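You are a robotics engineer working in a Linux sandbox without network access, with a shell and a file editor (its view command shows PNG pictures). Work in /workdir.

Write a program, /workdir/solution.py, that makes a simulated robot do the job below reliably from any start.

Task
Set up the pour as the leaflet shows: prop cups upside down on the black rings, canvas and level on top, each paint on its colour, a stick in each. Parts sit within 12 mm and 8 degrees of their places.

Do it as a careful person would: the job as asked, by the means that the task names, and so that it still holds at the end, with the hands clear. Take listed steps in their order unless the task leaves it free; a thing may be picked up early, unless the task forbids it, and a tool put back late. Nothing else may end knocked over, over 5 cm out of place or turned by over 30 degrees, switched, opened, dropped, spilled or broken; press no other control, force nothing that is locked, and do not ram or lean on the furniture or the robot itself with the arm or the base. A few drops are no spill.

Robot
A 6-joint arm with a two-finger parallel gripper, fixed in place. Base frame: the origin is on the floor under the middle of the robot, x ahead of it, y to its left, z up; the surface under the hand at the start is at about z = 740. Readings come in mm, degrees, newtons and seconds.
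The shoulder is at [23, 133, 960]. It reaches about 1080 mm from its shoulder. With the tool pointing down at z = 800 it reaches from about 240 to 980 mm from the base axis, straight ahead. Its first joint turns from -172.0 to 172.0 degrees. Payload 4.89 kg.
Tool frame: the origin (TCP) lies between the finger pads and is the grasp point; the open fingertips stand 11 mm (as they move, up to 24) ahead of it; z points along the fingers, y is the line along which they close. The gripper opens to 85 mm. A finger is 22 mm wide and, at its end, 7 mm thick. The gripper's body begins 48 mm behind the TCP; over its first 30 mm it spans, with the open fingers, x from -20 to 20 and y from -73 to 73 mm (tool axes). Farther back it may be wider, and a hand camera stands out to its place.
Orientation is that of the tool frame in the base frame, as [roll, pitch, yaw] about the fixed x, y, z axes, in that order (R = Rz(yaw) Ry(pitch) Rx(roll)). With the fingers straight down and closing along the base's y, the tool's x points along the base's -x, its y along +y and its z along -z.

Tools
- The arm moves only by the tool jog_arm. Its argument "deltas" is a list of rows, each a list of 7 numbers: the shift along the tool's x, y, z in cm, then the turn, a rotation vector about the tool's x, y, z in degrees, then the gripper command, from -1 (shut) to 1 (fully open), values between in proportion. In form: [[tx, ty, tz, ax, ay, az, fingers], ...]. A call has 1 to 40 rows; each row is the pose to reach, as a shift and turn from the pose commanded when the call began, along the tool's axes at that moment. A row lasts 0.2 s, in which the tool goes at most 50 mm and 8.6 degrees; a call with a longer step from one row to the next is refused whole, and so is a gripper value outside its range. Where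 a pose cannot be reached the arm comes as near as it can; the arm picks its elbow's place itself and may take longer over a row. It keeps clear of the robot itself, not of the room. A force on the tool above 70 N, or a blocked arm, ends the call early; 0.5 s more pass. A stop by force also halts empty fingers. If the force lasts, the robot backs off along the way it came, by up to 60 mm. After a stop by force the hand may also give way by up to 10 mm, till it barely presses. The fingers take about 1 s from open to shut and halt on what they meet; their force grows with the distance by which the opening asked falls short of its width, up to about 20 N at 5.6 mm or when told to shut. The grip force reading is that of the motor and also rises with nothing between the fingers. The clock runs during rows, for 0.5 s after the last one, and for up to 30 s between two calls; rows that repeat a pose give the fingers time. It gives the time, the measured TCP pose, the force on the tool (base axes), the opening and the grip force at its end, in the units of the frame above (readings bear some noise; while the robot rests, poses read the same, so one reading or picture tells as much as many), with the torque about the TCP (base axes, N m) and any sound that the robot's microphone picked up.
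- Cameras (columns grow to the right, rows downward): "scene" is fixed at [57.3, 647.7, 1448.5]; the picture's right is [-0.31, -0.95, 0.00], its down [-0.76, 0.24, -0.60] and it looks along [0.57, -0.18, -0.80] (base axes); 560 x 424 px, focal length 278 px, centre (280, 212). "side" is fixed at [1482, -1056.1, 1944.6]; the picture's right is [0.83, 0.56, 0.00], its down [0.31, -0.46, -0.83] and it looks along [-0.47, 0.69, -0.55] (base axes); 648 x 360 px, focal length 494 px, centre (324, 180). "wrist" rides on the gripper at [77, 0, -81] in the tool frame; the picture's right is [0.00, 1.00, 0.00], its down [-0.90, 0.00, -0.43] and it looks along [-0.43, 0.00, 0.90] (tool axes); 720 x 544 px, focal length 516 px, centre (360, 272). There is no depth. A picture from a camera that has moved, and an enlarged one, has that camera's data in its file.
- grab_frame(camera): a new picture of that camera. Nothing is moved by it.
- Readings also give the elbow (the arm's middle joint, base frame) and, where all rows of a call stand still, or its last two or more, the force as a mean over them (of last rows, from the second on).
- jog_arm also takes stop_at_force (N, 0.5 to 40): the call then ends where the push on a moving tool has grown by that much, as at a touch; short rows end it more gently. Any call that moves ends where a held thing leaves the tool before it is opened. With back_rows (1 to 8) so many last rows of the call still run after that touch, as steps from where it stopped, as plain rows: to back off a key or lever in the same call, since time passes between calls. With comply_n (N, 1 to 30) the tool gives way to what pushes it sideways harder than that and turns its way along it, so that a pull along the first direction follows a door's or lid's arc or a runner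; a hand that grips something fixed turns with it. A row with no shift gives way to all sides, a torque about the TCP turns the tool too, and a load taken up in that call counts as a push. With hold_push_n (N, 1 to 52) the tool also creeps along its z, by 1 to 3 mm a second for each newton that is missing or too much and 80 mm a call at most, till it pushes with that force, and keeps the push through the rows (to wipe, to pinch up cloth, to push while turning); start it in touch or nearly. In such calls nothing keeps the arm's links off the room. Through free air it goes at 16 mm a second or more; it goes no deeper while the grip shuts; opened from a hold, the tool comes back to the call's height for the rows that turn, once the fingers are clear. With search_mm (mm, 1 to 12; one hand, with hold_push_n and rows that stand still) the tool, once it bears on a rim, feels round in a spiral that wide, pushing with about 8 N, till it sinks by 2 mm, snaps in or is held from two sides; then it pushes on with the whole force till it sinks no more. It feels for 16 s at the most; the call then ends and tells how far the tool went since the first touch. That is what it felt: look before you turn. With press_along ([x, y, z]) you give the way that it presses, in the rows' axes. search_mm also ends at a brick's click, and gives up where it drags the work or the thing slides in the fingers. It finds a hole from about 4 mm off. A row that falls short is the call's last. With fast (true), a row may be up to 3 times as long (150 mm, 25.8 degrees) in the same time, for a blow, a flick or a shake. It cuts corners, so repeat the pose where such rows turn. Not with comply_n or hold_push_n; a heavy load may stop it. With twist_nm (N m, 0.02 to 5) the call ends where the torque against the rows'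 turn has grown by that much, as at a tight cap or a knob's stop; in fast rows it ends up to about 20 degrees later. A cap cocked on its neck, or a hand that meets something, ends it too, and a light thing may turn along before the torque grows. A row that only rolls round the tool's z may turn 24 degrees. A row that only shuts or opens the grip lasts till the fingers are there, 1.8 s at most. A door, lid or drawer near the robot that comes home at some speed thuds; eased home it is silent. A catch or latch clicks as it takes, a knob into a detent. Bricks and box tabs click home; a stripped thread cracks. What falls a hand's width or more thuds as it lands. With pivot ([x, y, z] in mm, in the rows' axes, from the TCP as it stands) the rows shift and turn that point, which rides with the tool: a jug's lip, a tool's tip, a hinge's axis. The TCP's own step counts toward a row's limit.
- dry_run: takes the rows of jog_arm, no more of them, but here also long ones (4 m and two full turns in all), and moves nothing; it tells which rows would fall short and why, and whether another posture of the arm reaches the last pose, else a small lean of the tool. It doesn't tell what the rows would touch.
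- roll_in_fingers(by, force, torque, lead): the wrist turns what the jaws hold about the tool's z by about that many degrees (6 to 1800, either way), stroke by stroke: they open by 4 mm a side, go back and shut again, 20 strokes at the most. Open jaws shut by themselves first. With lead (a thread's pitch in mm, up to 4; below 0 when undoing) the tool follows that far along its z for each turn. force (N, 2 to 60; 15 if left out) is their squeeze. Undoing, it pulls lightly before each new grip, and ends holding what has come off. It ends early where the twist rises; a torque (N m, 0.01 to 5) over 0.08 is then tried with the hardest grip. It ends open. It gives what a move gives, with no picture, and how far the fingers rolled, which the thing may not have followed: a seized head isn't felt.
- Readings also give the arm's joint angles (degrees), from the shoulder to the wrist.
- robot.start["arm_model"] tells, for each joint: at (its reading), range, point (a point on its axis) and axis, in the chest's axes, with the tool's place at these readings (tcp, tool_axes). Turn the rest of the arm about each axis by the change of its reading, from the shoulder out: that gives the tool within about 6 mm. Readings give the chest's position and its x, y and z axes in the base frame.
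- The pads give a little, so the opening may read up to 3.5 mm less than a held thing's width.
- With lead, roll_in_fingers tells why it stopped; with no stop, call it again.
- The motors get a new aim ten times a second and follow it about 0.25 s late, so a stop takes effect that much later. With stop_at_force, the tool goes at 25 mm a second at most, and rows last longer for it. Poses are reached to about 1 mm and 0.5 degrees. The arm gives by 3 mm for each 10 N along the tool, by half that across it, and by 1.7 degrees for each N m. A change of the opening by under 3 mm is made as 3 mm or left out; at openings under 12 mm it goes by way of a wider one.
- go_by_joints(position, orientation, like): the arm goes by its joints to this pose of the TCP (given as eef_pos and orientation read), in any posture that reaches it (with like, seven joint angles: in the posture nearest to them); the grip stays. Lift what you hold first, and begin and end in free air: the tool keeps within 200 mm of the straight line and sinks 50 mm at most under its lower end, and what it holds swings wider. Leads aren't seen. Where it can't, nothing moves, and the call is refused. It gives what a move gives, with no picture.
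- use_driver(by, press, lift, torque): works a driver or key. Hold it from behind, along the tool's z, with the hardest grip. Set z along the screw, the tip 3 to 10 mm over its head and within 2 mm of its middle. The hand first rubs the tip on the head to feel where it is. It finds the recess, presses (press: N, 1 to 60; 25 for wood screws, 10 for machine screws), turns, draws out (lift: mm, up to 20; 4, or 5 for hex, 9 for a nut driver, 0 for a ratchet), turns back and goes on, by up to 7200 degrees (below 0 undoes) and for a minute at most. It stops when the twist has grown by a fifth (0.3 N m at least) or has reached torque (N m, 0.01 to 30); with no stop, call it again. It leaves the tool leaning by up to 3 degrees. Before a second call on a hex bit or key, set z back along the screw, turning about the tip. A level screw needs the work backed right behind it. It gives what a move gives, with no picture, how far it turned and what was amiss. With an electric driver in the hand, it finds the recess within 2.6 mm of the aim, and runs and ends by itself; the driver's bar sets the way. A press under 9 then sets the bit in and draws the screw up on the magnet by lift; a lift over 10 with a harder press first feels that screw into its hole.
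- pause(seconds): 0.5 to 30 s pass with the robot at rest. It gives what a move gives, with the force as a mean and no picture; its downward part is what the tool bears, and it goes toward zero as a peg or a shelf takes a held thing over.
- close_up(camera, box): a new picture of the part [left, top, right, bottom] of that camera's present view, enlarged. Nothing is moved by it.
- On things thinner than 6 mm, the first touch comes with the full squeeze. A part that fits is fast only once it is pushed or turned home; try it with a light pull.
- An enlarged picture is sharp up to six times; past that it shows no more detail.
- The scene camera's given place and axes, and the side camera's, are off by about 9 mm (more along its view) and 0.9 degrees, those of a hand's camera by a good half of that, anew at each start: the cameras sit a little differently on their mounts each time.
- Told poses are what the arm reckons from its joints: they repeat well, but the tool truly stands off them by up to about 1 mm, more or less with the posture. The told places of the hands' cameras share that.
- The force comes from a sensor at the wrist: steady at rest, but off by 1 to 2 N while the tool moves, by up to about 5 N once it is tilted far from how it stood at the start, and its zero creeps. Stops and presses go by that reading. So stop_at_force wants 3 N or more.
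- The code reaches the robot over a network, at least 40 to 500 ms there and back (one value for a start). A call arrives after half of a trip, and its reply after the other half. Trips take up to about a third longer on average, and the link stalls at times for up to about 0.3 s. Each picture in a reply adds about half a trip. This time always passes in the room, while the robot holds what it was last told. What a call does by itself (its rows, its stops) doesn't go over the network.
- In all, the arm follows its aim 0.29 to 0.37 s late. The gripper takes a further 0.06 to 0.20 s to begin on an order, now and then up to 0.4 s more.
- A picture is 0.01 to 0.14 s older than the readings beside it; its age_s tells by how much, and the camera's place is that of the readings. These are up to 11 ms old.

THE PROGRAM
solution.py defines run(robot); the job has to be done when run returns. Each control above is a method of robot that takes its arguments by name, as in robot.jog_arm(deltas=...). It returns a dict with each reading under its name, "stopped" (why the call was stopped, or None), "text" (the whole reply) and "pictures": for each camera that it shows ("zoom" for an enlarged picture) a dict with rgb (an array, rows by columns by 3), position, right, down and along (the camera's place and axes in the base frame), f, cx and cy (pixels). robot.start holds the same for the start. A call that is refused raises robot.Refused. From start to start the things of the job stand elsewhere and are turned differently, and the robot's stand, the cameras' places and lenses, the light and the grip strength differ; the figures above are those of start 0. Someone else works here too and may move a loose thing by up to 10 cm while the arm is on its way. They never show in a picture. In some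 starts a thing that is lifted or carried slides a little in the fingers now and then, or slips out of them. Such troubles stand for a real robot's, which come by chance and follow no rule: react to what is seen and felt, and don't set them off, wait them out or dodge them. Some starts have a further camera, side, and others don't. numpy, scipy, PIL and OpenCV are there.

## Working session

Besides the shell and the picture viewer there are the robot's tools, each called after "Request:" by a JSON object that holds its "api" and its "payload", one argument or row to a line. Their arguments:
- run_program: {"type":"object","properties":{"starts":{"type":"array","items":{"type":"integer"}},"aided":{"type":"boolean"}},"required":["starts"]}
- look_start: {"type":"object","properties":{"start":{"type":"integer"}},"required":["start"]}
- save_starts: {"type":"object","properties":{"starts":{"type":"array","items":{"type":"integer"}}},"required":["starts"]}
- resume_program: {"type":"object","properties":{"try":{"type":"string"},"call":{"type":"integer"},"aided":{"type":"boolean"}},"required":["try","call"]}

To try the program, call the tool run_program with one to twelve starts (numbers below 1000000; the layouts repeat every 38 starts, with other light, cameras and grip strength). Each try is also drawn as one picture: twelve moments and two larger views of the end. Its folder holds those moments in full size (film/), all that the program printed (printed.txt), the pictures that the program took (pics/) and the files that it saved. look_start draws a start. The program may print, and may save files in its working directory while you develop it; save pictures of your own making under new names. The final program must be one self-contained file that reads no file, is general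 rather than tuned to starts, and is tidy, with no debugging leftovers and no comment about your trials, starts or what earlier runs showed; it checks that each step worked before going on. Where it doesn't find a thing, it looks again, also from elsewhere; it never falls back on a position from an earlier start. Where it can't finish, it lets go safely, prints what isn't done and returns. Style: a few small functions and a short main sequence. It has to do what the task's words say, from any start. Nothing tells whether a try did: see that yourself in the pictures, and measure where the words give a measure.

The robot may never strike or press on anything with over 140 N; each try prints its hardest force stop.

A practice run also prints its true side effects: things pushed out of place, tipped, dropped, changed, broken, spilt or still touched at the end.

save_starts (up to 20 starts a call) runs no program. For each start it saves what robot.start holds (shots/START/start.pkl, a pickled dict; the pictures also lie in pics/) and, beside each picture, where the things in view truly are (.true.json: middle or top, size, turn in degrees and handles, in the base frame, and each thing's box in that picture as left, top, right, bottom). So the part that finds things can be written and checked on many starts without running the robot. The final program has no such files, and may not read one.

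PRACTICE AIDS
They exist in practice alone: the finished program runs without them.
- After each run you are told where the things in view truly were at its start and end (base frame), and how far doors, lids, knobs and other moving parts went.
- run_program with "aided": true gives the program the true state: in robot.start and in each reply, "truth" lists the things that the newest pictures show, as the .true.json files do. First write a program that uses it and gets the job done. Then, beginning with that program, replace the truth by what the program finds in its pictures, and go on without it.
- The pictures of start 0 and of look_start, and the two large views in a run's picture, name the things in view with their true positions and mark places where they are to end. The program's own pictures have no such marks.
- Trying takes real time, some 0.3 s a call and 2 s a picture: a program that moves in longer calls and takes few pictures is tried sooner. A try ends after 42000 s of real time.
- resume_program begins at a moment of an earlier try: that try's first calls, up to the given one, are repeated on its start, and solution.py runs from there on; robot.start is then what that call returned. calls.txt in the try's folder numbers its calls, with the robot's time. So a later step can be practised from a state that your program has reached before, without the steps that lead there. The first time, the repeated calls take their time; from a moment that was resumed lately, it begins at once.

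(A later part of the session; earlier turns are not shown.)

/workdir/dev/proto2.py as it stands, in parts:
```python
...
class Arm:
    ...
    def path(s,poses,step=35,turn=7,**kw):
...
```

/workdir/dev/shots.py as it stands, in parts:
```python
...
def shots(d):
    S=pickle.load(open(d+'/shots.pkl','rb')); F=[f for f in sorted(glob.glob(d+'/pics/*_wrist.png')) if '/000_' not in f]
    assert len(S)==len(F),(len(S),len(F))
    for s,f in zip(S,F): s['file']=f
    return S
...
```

View /workdir/pics/t.png

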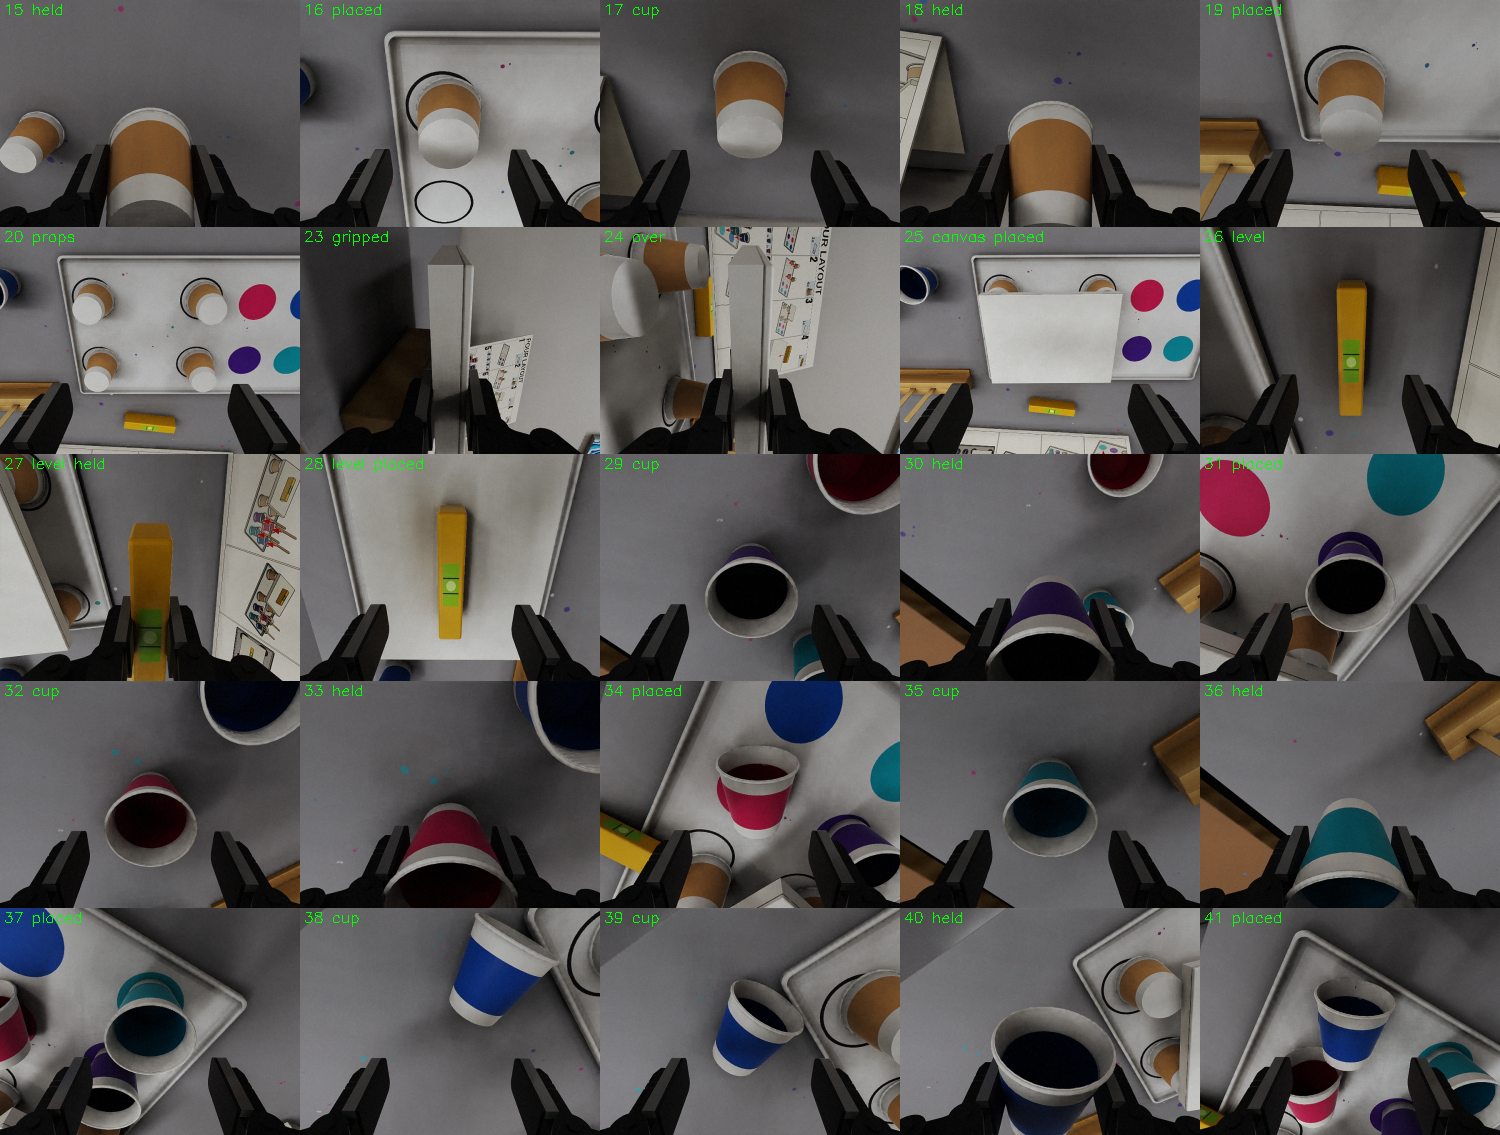

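```bash
cd /workdir; ls; ls dev runs; cat dev/proto2.py
```

```text
dev
pics
runs
shots
solution.py
start0
dev:
base.py
common.py
ev.py
kin2.py
kin3.py
kin_test.py
leaf.png
leaf2.png
m_scene_0.png
m_scene_12.png
m_scene_24.png
m_scene_36.png
m_wrist_0.png
m_wrist_12.png
m_wrist_24.png
m_wrist_36.png
montage.py
proto.py
proto2.py
shots.py
stats.py
t.png
tile.py

runs:
002_start1
004_start0
005_start0
006_start0
007_start0
008_start3
008_start5
009_start0
009_start5
009_start6
009_start8
010_start0
010_start5
010_start8
011_start0
012_start0
012_start5
012_start8
013_start0
014_start0
014_start1
014_start2
014_start4
014_start5
014_start7
014_start8
014_start9
015_start0
015_start12
015_start13
015_start5
015_start7
015_start8
016_start3
017_start3
018_start38
018_start39
018_start45
018_start46
018_start51
018_start54
018_start58
018_start66
018_start69
018_start71
import numpy as np, cv2, pickle
from scipy.spatial.transform import Rotation as Rot
UP=np.array([0,0,1.])
def d3(a): return np.array([np.cos(np.radians(a)),np.sin(np.radians(a)),0])
def ang(v): return np.degrees(np.arctan2(v[1],v[0]))
def down(h,lean=0.): return Rot.from_euler('ZY',[h,180-lean],degrees=True)
def side(h,pitch,cam=1): return down(h,90-pitch)*Rot.from_euler('z',90*cam,degrees=True)
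def at(p,z): return np.array([p[0],p[1],z],float)
def tip(g): return 24.3-.95*(57-np.sqrt(57**2-(g/2-5)**2))
LOG=open('log.txt','w')
def log(*a): print(*a,file=LOG,flush=True)
class Arm:
    def __init__(s,robot): s.robot=robot; s.gap=85; s.take(robot.start)
    def take(s,r):
        s.now=r; s.p=np.array(r['eef_pos']); s.R=Rot.from_euler('xyz',r['orientation'],degrees=True)
        if r.get('stopped') or r.get('heard'): log('   !',r['t'],r['stopped'],r.get('heard'),r['contact_force'])
        return r
    def path(s,poses,step=35,turn=7,**kw):
        rows=[]; p0,R0,g0=s.p,s.R,s.gap
        for p,R,g in poses:
            rv=(R0.inv()*R).as_rotvec(degrees=True)
            n=max(1,int(np.ceil(max(np.linalg.norm(p-p0)/step,np.linalg.norm(rv)/turn))))
            for k in range(1,n+1):
                rows.append((p0+(p-p0)*k/n,R0*Rot.from_rotvec(rv*k/n,degrees=True),g))
            p0,R0=p,R
        rows.append(rows[-1])
        for i in range(0,len(rows),40):
            inv=s.R.inv()
            r=s.take(s.robot.jog_arm(deltas=[[*map(float,inv.apply(p-s.p)/10),*map(float,(inv*R).as_rotvec(degrees=True)),float(g/42.5-1)] for p,R,g in rows[i:i+40]],**kw))
            s.gap=rows[i:i+40][-1][2]
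            if r['stopped']: return r
        if np.linalg.norm(s.p-p0)>3: log('   short',p0.round(),s.p)
        return r
    def move(s,p,R=None,gap=None,**kw): return s.path([(np.array(p,float),s.R if R is None else R,s.gap if gap is None else gap)],**kw)
    def grip(s,gap):
        s.gap=gap; return s.take(s.robot.jog_arm(deltas=[[0,0,0,0,0,0,float(gap/42.5-1)]]))
    def reach(s,poses):
        inv=s.R.inv()
        return 'every row is in reach' in s.robot.dry_run(deltas=[[*map(float,inv.apply(p-s.p)/10),*map(float,(inv*R).as_rotvec(degrees=True)),1.] for p,R in poses])['text']
    def show(s,tag): r=s.now; log(tag,r['t'],'p',r['eef_pos'],'F',r['contact_force'],'T',r['torque'],'gap',r['finger_gap'],r['grasp_force'],'q',r['joint angles'])
def things(r,n): return [t for t in r['truth'] if n in t['name']]
SHOTS=[]; KNOWN={}
def snap(a,label,target=None):
    r=a.robot.grab_frame(camera='wrist'); SHOTS.append(dict(label=label,target=target,truth=r['truth'],p=a.p,R=a.R.as_matrix(),gap=a.gap)); pickle.dump(SHOTS,open('shots.pkl','wb')); return r
def look(a,p,H,h,label):
    for lean in (0,10,20,30):
        R=down(h,lean); P=np.array(p,float)-R.apply([-.43,0,.9])*H/.9-R.apply([77,0,-81])
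        if a.reach([(P+d3(ang(p))*10,R)]): break
    a.path([(at(a.p,max(a.p[2],P[2])),a.R,85),(at(P,max(a.p[2],P[2])),R,85),(P,R,85)]); return snap(a,label,p)
def near(r,n,p):
    t=things(r,n)
    return min((np.array(x['centre']) for x in t),key=lambda x:np.linalg.norm((x-p)[:2])) if t else p
def cup(a,name,p,q,zg,ask,hq):
    for k in range(3):
        h=ang(p)
        for lean in (0,8,16,24,32):
            if a.reach([(at(p,900)+d3(h)*5,down(h,lean))]): break
        a.move(at(p,900),down(h,lean),68); a.move(at(p,826),step=20); p2=near(snap(a,'cup',p),name,p)
        if np.linalg.norm((p2-p)[:2])<4: break
        log('MOVED',p,p2); p=p2; a.move(at(a.p,900))
    a.move(at(p,zg+lean*.08),step=10,stop_at_force=5); a.grip(ask); a.take(a.robot.pause(seconds=2.5)); a.show('cup %s lean %d'%(name,lean))
    a.move(at(p,900),step=20); snap(a,'held',p); a.move(at(q,900),down(hq,lean)); a.move(at(q,zg+12),step=20); a.show(' over'); a.move(at(q,zg),step=1.5,stop_at_force=3); a.show(' set')
    a.grip(66); a.move(at(q,835)); snap(a,'placed',q); a.move(at(q,900))
QD=np.array([45,-3,0,96,93,90,-10.]); QL=np.array([42,-8,0,124,17,-80,-90.])
def posture(a,q):
    m=a.robot.start['arm_model']; p,R=np.array(m['tcp']),Rot.from_matrix(np.array(m['tool_axes']).T)
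    for k in reversed(range(7)):
        T=Rot.from_rotvec(np.array(m['axis'][k])*(q[k]-m['at'][k]),degrees=True); p=T.apply(p-m['point'][k])+m['point'][k]; R=T*R
    p=p+a.robot.start['chest position']
    a.take(a.robot.go_by_joints(position=p.tolist(),orientation=R.as_euler('xyz',degrees=True).tolist(),like=q.tolist())); a.show('posture')
def run(robot):
    a=Arm(robot); S=robot.start
    tr=things(S,'tray')[0]; c=at(tr['centre'],0); y=tr['yaw']; A,B=d3(y),d3(y+90)
    hb=y+90 if B@c>0 else y-90; hb=(hb+180)%360-180
    a.move(at(a.p,1150)); T={}
    for t in S['truth']: T[t['name'],tuple(t['centre'])]=t
    for h in (0,25,50,75):
        a.move(at(d3(h)*520,1150),down(h))
        for t in snap(a,'survey')['truth']: T[t['name'],tuple(t['centre'])]=t
    S=dict(truth=list(T.values()))
    for dh in (80,-80): look(a,at(c,744),390,hb+dh,'calib')
    look(a,at(c,744),300,hb,'calib')
    cv=things(S,'blank canvas')[0]; p=at(cv['centre'],0); h=(cv['yaw']+90)%180; e=d3(h-90)
    look(a,at(p,797),300,h,'canvas')
    a.move(at(p+e*(101.5+11+10),880),down(h+90),85); a.move(at(a.p,795),step=20); a.move(at(p+e*(101.5+11-22),795),step=4); a.show('pushed')
    a.move(a.p+e*6); a.move(at(a.p,950))
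    for t,(u,v) in zip(sorted(things(S,'prop'),key=lambda t:np.hypot(*t['centre'][:2])),((1.5,-56),(1.5,56),(-162,56),(-162,-56))):
        cup(a,'prop',np.array(t['centre']),c+A*u+B*v,770,45.5,hb)
    look(a,at(c-A*80,770),300,hb,'props')
    p=near(look(a,at(p-e*22,797),300,h,'canvas'),'blank',p-e*22); p=at(p,0); n=d3(h)
    a.move(at(d3(55)*520,1120),down(55)); posture(a,QD*.6+QL*.4); posture(a,QL)
    off=32; skew=np.clip(ang(p)-h-40,0,25); depth=24
    def tcp(edge,h,tilt,ze,g,depth):
        R=side(h,tilt)*Rot.from_euler('y',skew,degrees=True)
        return at(edge+d3(h+90)*off,ze)+R.apply([0,g/2,depth-tip(g)]),R,g
    edge=p-n*76
    P,R,_=tcp(edge,h,8,777,85,-20)
    a.move(at(P,950),R,85); a.move(P,step=20); a.show('front'); snap(a,'front',p)
    a.path([tcp(edge,h,8,777,85,depth)],step=8,stop_at_force=6); a.show('in')
    ze=780+146*np.sin(np.radians(8))
    a.path([tcp(edge,h,8,777+(ze-777)*min(1,k/10),85-5*k,depth) for k in range(1,13)]); a.show('closing')
    a.path([tcp(edge,h,8,ze,20,depth),tcp(edge,h,8,ze,17,depth)[:2]+(0,)]); a.grip(0); a.show('closed'); snap(a,'gripped',p)
    a.move(a.p+UP*45,step=10); a.take(robot.pause(seconds=1)); a.show('lifted')
    q=c-A*80.2; n=d3(hb); edge=q-n*76
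    ze=800+150*np.sin(np.radians(5))
    a.move(*tcp(edge,hb,5,ze+35,17,depth)[:2],step=20,turn=4); a.show('over'); snap(a,'over',q)
    a.move(tcp(edge,hb,5,ze+8,17,depth)[0],step=10); a.move(tcp(edge,hb,5,ze-1,17,depth)[0],step=1,stop_at_force=3); a.show('touch')
    p0=a.p; R=a.R
    a.path([(p0+UP*max(0,k-8)*1.0,R,17+4*k) for k in range(1,12)]); a.show('opened')
    a.move(a.p-R.apply([0,0,50]),step=10); a.show('out')
    a.move(at(a.p,1000))
    posture(a,QL); posture(a,QD*.6+QL*.4); posture(a,QD)
    look(a,at(q,817),300,hb,'canvas placed')
    lv=things(S,'level')[0]; p=np.array(lv['centre']); h=(lv['yaw']-ang(p)+90)%180-90+ang(p)
    for lean in (0,8,16,24,32):
        if a.reach([(at(p,900)+d3(ang(p))*5,down(h,lean))]): break
    a.move(at(p,920),down(h,lean),60); a.move(at(p,815),step=20); p=near(snap(a,'level',p),'level',p); a.move(at(p,815),gap=45); a.move(at(p,770),step=10,stop_at_force=5); a.grip(0); a.show('level %d'%lean); a.move(at(p,920),step=20); snap(a,'level held',p)
    hl=(y-h+90)%180-90+h
    a.move(at(q,920),down(hl,lean)); a.move(at(q,857),step=20); a.move(at(q,843),step=1,stop_at_force=3); a.show('level set'); a.grip(45); a.move(at(q,895),gap=70); snap(a,'level placed',q); a.move(at(q,920))
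    spots=dict(purple=(87,-51.5),pink=(87,51.5),teal=(166.5,-51.5),blue=(166.5,51.5)); s=np.sign(B@c)
    for k,(u,v) in spots.items(): cup(a,k,np.array(things(S,k)[0]['centre']),c+A*u+B*v,770,46.5,hb+60*s)
    sticks=sorted(things(S,'stir stick'),key=lambda t:np.hypot(*t['centre'][:2]))
    m=np.mean([t['centre'] for t in sticks],0); h=(sticks[0]['yaw']+90)%180
    for dh in (-35,35): look(a,at(m,820),260,h+dh,'holder')
    for i,(t,(u,v)) in enumerate(zip(sticks,sorted(spots.values(),key=lambda s:s[1]))):
        p=np.array(t['centre']); h=(t['yaw']+90)%180
        lean=15 if s>0 else 8
        a.move(at(p,920),down(h,lean),50); a.move(at(p,895)); snap(a,'stick',p); a.grip(24); a.move(at(p,858),step=10,stop_at_force=5); a.grip(0); a.show('stick'); a.move(at(p,930),step=10); snap(a,'stick held',p)
        tilt=20
        foot=at(c+A*u+B*v-B*11,747); axis=UP*np.cos(np.radians(tilt))+B*np.sin(np.radians(tilt))
        a.move(at(a.p,970)); a.move(at(foot,970),down(hb,lean)); a.move(foot+UP*(12+112),step=15)
        a.path([(foot+UP*(12-k*2)+112*(UP*np.cos(np.radians(tilt*k/4))+B*np.sin(np.radians(tilt*k/4))),down(hb,lean-s*tilt*k/4),0) for k in range(1,5)])
        a.move(foot+axis*112,step=1,stop_at_force=3); a.show('foot'); a.grip(30); a.move(a.p+axis*40,step=15,gap=60); snap(a,'stick placed',foot); a.move(at(a.p,950))
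    look(a,at(c,780),400,hb,'final'); look(a,at(c+A*127,790),250,hb,'final')
```

```bash
cd /workdir; cat dev/base.py dev/common.py dev/shots.py dev/tile.py dev/ev.py; ls shots | head -50; ls pics
```

```text
import numpy as np, cv2, pickle
from scipy.spatial.transform import Rotation as Rot, Slerp

def rot(o): return Rot.from_euler('xyz', o, degrees=True)
def down(yaw, pitch=0.0):
    """tool pointing down, camera looking toward heading yaw; pitch>0 leans the fingers toward the heading"""
    return Rot.from_euler('z', yaw, degrees=True)*Rot.from_euler('y', -pitch, degrees=True)*Rot.from_matrix(np.diag([-1.,1,-1]))
class Arm:
    def __init__(s, robot):
        s.r=robot; s.last=robot.start; s.p=np.array(s.last['eef_pos']); s.R=rot(s.last['orientation']); s.g=1.0
    def rows(s, p, R, g, step=40, turn=7.5):
        p=np.array(p,float)
        rv=(s.R.inv()*R).as_rotvec(degrees=True); d=s.R.inv().apply(p-s.p)
        n=max(1,int(np.ceil(max(np.linalg.norm(d)/step,np.linalg.norm(rv)/turn))))
        return [[*(d*k/n/10),*(rv*k/n),g] for k in range(1,n+1)]
    def move(s,p,R=None,g=None,step=40,turn=7.5,hold=1,**kw):
        R=s.R if R is None else R; g=s.g if g is None else g
        rows=s.rows(p,R,g,step,turn); rows+= [rows[-1]]*hold
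        s.last=s.r.jog_arm(deltas=[[float(v) for v in r] for r in rows],**kw); s.g=g
        s.p=np.array(p,float); s.R=R
        if s.last['stopped'] or np.linalg.norm(s.p-s.last['eef_pos'])>3:
            if not s.last['stopped']: print('short',s.p,s.last['eef_pos'])
            s.p=np.array(s.last['eef_pos']); s.R=rot(s.last['orientation'])
        return s.last

class Kin:
    def __init__(s,start):
        m=start['arm_model']; k=[0,1,3,4,5,6]
        s.at=np.array(m['at'])[k]; s.range=np.array(m['range'])[k]
        s.point=np.array(m['point'])[k]+start['chest position']; s.axis=np.array(m['axis'])[k]
        s.axis/=np.linalg.norm(s.axis,axis=1)[:,None]
        s.tcp=np.array(m['tcp'])+start['chest position']; s.R=Rot.from_matrix(np.array(m['tool_axes']).T).as_matrix()
    def fk(s,q):
        R=np.eye(3); t=np.zeros(3); P=[];A=[]
        Q=Rot.from_rotvec(s.axis*np.radians(q-s.at)[:,None]).as_matrix()
        for i in range(6):
            P.append(R@s.point[i]+t); A.append(R@s.axis[i])
            R=R@Q[i]; t=P[-1]-R@s.point[i]
        return R@s.tcp+t,R@s.R,np.array(P),np.array(A)
    def ik(s,p,R,q):
        q=np.array(q,float)
        for _ in range(60):
            t,M,P,A=s.fk(q)
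            e=np.r_[(p-t)/300,Rot.from_matrix(R@M.T).as_rotvec()]
            if np.abs(e).max()<1e-3: return q
            J=np.vstack([np.cross(A,t-P).T/300,A.T])
            d=np.degrees(J.T@np.linalg.solve(J@J.T+1e-3*np.eye(6),e))
            q+=d*min(1,20/np.abs(d).max())
        return None
def side(heading,pitch,cam=1):
    """tool z along heading, pitched down; y about vertical; camera to the left (cam=1) or right (-1)"""
    h,t=np.radians([heading,pitch])
    z=np.array([np.cos(h)*np.cos(t),np.sin(h)*np.cos(t),-np.sin(t)]); x=cam*np.array([-np.sin(h),np.cos(h),0])
    return Rot.from_matrix(np.c_[x,np.cross(z,x),z])

def G(gap): return float(np.clip(gap/42.5-1,-1,1))
def d3(a): return np.array([np.cos(np.radians(a)),np.sin(np.radians(a)),0])
UP=np.array([0,0,1.])
def show(tag,r): print(tag,'p',r['eef_pos'],'F',r['contact_force'],'gap',r['finger_gap'],'gf',r['grasp_force'],(r['stopped'] or '')[:50],r.get('heard',''))
def things(r,n): return [t for t in r['truth'] if n in t['name']]
def tell(robot,n,cam='scene'):
    r=robot.grab_frame(camera=cam); print('   truth',[(t['name'][:8],t['centre'],t['yaw'],t['tilt']) for t in things(r,n)]); return r
import pickle,json,numpy as np,cv2,glob,os
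def truth(i):
    T={}
    for c in ('scene','wrist','side'):
        f=f'/workdir/shots/{i}/pics/000_{c}.true.json'
        if os.path.exists(f):
            for t in json.load(open(f))['things']: T[(t['name'],tuple(t['centre']))]=t
    return list(T.values())
def start(i): return pickle.load(open(f'/workdir/shots/{i}/start.pkl','rb'))
def loadpic(png):
    d=json.load(open(png[:-4]+'.json')); d={k:(np.array(v) if isinstance(v,list) else v) for k,v in d.items()}
    d['rgb']=cv2.imread(png)[:,:,::-1].copy(); return d
def proj(c,P):
    d=np.asarray(P,float)-c['position']; z=d@c['along']
    return np.stack([c['cx']+c['f']*(d@c['right'])/z,c['cy']+c['f']*(d@c['down'])/z],-1)
def hit(c,uv,z):
    uv=np.asarray(uv,float); r=c['along']+((uv[...,0]-c['cx'])/c['f'])[...,None]*c['right']+((uv[...,1]-c['cy'])/c['f'])[...,None]*c['down']
    return c['position']+r*((z-c['position'][2])/r[...,2])[...,None]
import pickle,glob,sys,numpy as np,cv2
sys.path.insert(0,'/workdir/dev')
from common import loadpic
def shots(d):
    S=pickle.load(open(d+'/shots.pkl','rb')); F=[f for f in sorted(glob.glob(d+'/pics/*_wrist.png')) if '/000_' not in f]
    assert len(S)==len(F),(len(S),len(F))
    for s,f in zip(S,F): s['file']=f
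    return S
if __name__=='__main__':
    S=shots(sys.argv[1]); idx=[int(v) for v in sys.argv[2:]] or range(len(S))
    ims=[]
    for i in idx:
        im=cv2.resize(cv2.imread(S[i]['file']),(300,227),interpolation=cv2.INTER_AREA); cv2.putText(im,'%d %s'%(i,S[i]['label']),(3,14),0,.5,(0,255,0),1); ims.append(im)
    while len(ims)%5: ims.append(ims[0]*0)
    cv2.imwrite('/workdir/pics/t.png',np.vstack([np.hstack(ims[i:i+5]) for i in range(0,len(ims),5)]))
import sys,cv2,numpy as np
out,cols,w=sys.argv[1],int(sys.argv[2]),int(sys.argv[3])
ims=[]
for f in sys.argv[4:]:
    im=cv2.imread(f); im=cv2.resize(im,(w,int(w*im.shape[0]/im.shape[1])),interpolation=cv2.INTER_AREA)
    cv2.putText(im,f.split('/')[-1][:-4],(4,14),0,0.45,(0,255,0),1); ims.append(im)
h=max(i.shape[0] for i in ims)
ims=[np.pad(i,((0,h-i.shape[0]),(0,0),(0,0))) for i in ims]
while len(ims)%cols: ims.append(ims[0]*0)
cv2.imwrite(out,np.vstack([np.hstack(ims[j:j+cols]) for j in range(0,len(ims),cols)]))
import sys,re
for d in sys.argv[1:]:
    L=open(d+'/log.txt').read().splitlines(); print('==',d)
    for i,l in enumerate(L):
        nxt=L[i+1] if i+1<len(L) else ''
        if l.startswith('   !'):
            if 'as much as was asked' in l and re.match(r'\s*(set|level set|touch|foot)',nxt) and 'None' in l: continue
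            print(re.sub(r'; the commanded pose.*got','',l)[:130],'>>',nxt[:22])
        elif 'short' in l or 'MOVED' in l: print(l[:100],'>>',nxt[:22])
        elif re.match(r'cup| over|lifted|over|stick|foot|level',l):
            m=re.search(r'gap ([\d.]+) ([\d.]+)',l); g,f=map(float,m.groups())
            if f<1.0 or (l[:5] in('stick','foot ') and abs(g-10)>1) or (l[:4] in('lift','over') and abs(g-17)>1): print(re.sub(r' F .* gap',' gap',l)[:80])
0
1
10
11
12
13
14
15
16
17
18
19
2
20
21
22
23
24
25
26
27
28
29
3
30
31
32
33
34
35
36
37
4
5
6
7
8
9
t.png
wave.png
wave2.png
```

View /workdir/start0/pics/000_scene.png

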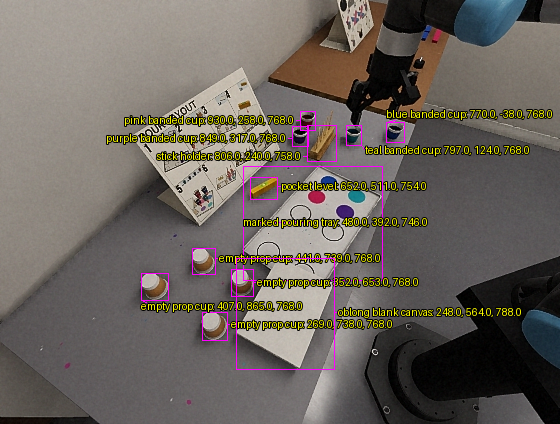

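```bash
cd /workdir; python dev/tile.py pics/t.png 3 620 $(ls runs/018_start39/pics/*_wrist.png | head -9); ls runs/018_start39/pics | head -30; cat runs/018_start39/pics/$(ls runs/018_start39/pics | grep json | sed -n 5p)
```

```text
000_scene.json
000_scene.png
000_side.json
000_side.png
000_wrist.json
000_wrist.png
003_wrist.json
003_wrist.png
006_wrist.json
006_wrist.png
008_wrist.json
008_wrist.png
011_wrist.json
011_wrist.png
014_wrist.json
014_wrist.png
018_wrist.json
018_wrist.png
021_wrist.json
021_wrist.png
025_wrist.json
025_wrist.png
036_wrist.json
036_wrist.png
043_wrist.json
043_wrist.png
051_wrist.json
051_wrist.png
058_wrist.json
058_wrist.png
{"position": [400.4, 186.2, 1231.5], "right": [-0.4226, 0.9063, -0.0028], "down": [0.8155, 0.3817, 0.4349], "along": [0.3952, 0.1815, -0.9005], "f": 515.6, "cx": 360.0, "cy": 272.0, "age_s": 0.038}
```

View /workdir/pics/t.png

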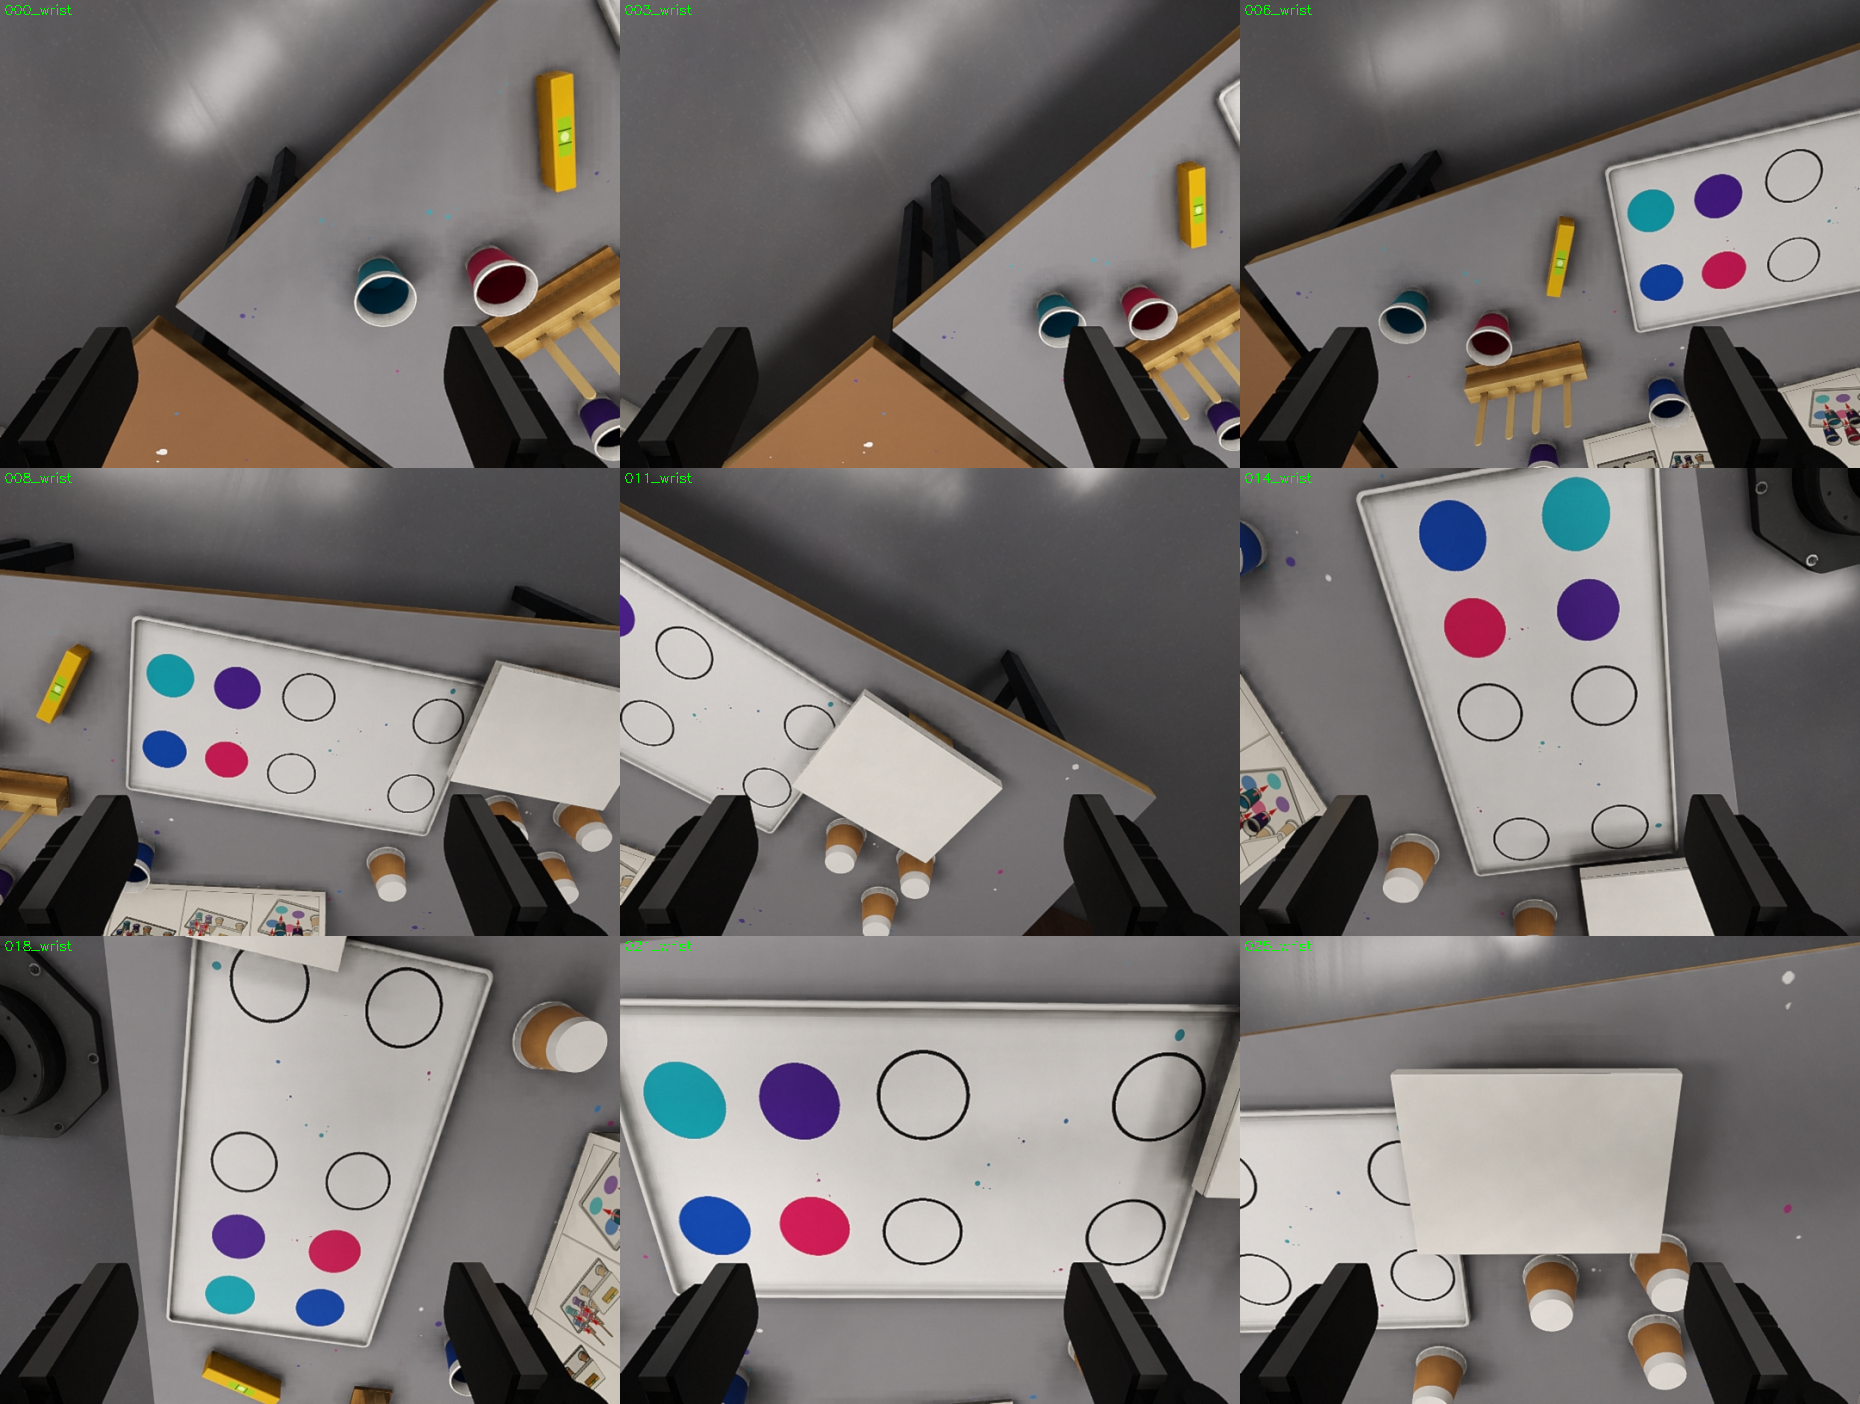

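```bash
cd /workdir; python - <<'E'
import sys; sys.path.insert(0,'dev')
from shots import shots
import cv2,numpy as np,glob
ims=[]
for d in sorted(glob.glob('runs/018_*')):
    S=shots(d)
    for i in (1,3):
        im=cv2.resize(cv2.imread(S[i]['file']),(400,302),interpolation=cv2.INTER_AREA); cv2.putText(im,d[-7:],(3,14),0,.5,(0,255,0),1); ims.append(im)
cv2.imwrite('pics/t.png',np.vstack([np.hstack(ims[i:i+4]) for i in range(0,len(ims),4)]))
E
cat dev/stats.py; python dev/stats.py | head -60
```

```text
import sys; sys.path.insert(0,'/workdir/dev')
from common import *
def d2(a): return np.array([np.cos(np.radians(a)),np.sin(np.radians(a))])
def boxdist(p,c,yaw,h):
    d=np.array(p)-c; q=np.abs([d@d2(yaw),d@d2(yaw+90)])-h
    return np.linalg.norm(np.maximum(q,0))+min(max(q),0)
for i in range(38):
    T=truth(i); g=lambda n:[t for t in T if n in t['name']]
    tr=g('tray')[0]; c=np.array(tr['centre'][:2]); y=(tr['yaw']+90)%180-90
    A,B=d2(y),d2(y+90)
    cv=g('blank canvas')[0]; cc=np.array(cv['centre'][:2]); cy=(cv['yaw']+90)%180-90
    ring=[boxdist(c+a*A+b*B,cc,cy,np.array([101.5,76])) for a,b in((-162,-56),(-162,56))]
    props=sorted([(boxdist(t['centre'][:2],cc,cy,np.array([101.5,76])),(np.array(t['centre'][:2])-cc)@d2(cy),(np.array(t['centre'][:2])-cc)@d2(cy+90)) for t in g('prop')])
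    lv=g('level')[0]; lf=g('leaflet')
    s=''
    if lf: L=np.array(lf[0]['centre'][:2]); s='leaf a%d b%d y%d'%((L-c)@A,(L-c)@B,lf[0]['yaw']-y)
    print(i,'tray',c.astype(int),int(tr['yaw']),'cv r%d'%np.hypot(*(cc-[60,0])),int(cy),'ring',np.round(ring).astype(int),'props',[tuple(int(v) for v in p) for p in props[:2]],'lvl %d'%boxdist(lv['centre'][:2],cc,cy,np.array([101.5,76])),s)
0 tray [480 392] -53 cv r594 -44 ring [16 54] props [(60, 12, 136), (63, -105, 139)] lvl 280 
1 tray [470 551] -51 cv r745 -53 ring [25 66] props [(47, -118, 120), (67, -10, 143)] lvl 470 
2 tray [464 410] -45 cv r585 -62 ring [17 82] props [(46, -103, 122), (82, -22, 158)] lvl 303 
3 tray [467 388] -50 cv r609 -53 ring [65 86] props [(67, -106, 142), (81, 33, 157)] lvl 451 
4 tray [513 402] -47 cv r601 -46 ring [29 59] props [(67, -26, 143), (165, 59, 241)] lvl 543 
5 tray [430 435] -45 cv r607 -42 ring [19 40] props [(82, -33, 158), (164, 11, 240)] lvl 306 
6 tray [504 372] -41 cv r567 -37 ring [21 31] props [(64, 24, 140), (72, -54, 148)] lvl 375 
7 tray [566 506] -47 cv r687 -35 ring [ 66 110] props [(52, 83, 128), (66, -10, 142)] lvl 253 
8 tray [379 405] -49 cv r579 -68 ring [15 93] props [(72, -171, 95), (75, -61, 151)] lvl 256 
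9 tray [530 375] -54 cv r586 -40 ring [ 62 108] props [(58, 32, 134), (83, -41, 159)] lvl 488 
10 tray [478 489] -49 cv r671 -39 ring [35 70] props [(74, 52, 150), (83, -72, 159)] lvl 434 
11 tray [496 520] -43 cv r722 -38 ring [43 53] props [(69, 52, 145), (85, -75, 161)] lvl 250 
12 tray [508 417] -42 cv r610 -47 ring [12 30] props [(88, -135, 157), (117, -41, 193)] lvl 387 
13 tray [477 470] 146 cv r619 -34 ring [134 151] props [(68, 101, 144), (81, -4, 157)] lvl 671 
14 tray [432 453] 128 cv r647 -46 ring [32 63] props [(54, -58, 130), (56, 28, 132)] lvl 534 
15 tray [496 410] 122 cv r621 -61 ring [ 78 163] props [(68, -56, 144), (93, 33, 169)] lvl 275 
16 tray [362 437] -38 cv r663 -61 ring [119 106] props [(72, -44, 148), (102, 61, 178)] lvl 587 
17 tray [439 515] -49 cv r747 -46 ring [ 95 107] props [(52, 29, 128), (161, -21, 237)] lvl 327 
18 tray [544 494] -49 cv r711 -45 ring [ 95 127] props [(59, -7, 135), (71, 81, 147)] lvl 550 
19 tray [432 459] -47 cv r638 -38 ring [58 86] props [(60, 68, 136), (77, -23, 153)] lvl 228 
20 tray [444 496] -50 cv r685 -72 ring [ 32 122] props [(61, -148, 114), (97, -33, 173)] lvl 367 
21 tray [522 403] -44 cv r585 -40 ring [46 76] props [(59, 30, 135), (84, -54, 160)] lvl 277 
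22 tray [468 476] -43 cv r699 -51 ring [106 108] props [(50, -65, 126), (71, 71, 147)] lvl 289 
23 tray [517 433] -46 cv r616 -54 ring [29 85] props [(61, -110, 137), (68, 2, 144)] lvl 507 
24 tray [490 483] -44 cv r656 -48 ring [ 64 103] props [(61, -99, 137), (86, 25, 162)] lvl 433 
25 tray [410 458] -38 cv r592 -52 ring [35 86] props [(62, -99, 138), (77, -15, 153)] lvl 536 
26 tray [443 352] -44 cv r610 -51 ring [134 126] props [(63, -10, 139), (165, -60, 241)] lvl 334 
27 tray [552 418] -40 cv r619 -58 ring [43 74] props [(60, -106, 136), (73, 6, 149)] lvl 237 
28 tray [564 408] 137 cv r603 -49 ring [54 91] props [(59, -84, 135), (95, 8, 171)] lvl 360 
29 tray [438 445] -36 cv r625 -33 ring [35 41] props [(68, 53, 144), (90, -67, 166)] lvl 614 
30 tray [494 327] -46 cv r577 -48 ring [125 130] props [(52, -72, 128), (61, 29, 137)] lvl 363 
31 tray [483 556] -55 cv r688 -40 ring [ 39 138] props [(60, 27, 136), (70, -94, 146)] lvl 524 
32 tray [399 459] -45 cv r660 -52 ring [73 82] props [(47, -94, 123), (97, 12, 173)] lvl 296 
33 tray [565 571] -44 cv r722 -45 ring [ 64 134] props [(63, 57, 139), (66, -23, 142)] lvl 547 
34 tray [485 518] -46 cv r703 -67 ring [15 85] props [(67, -156, 116), (144, -63, 220)] lvl 298 
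35 tray [558 368] -44 cv r621 -49 ring [84 82] props [(59, 17, 135), (187, 155, 255)] lvl 438 
36 tray [475 484] -40 cv r695 -33 ring [ 99 113] props [(68, 111, 143), (73, -15, 149)] lvl 194 
37 tray [491 446] -44 cv r600 -39 ring [ 58 102] props [(59, 47, 135), (85, -43, 161)] lvl 538 
```

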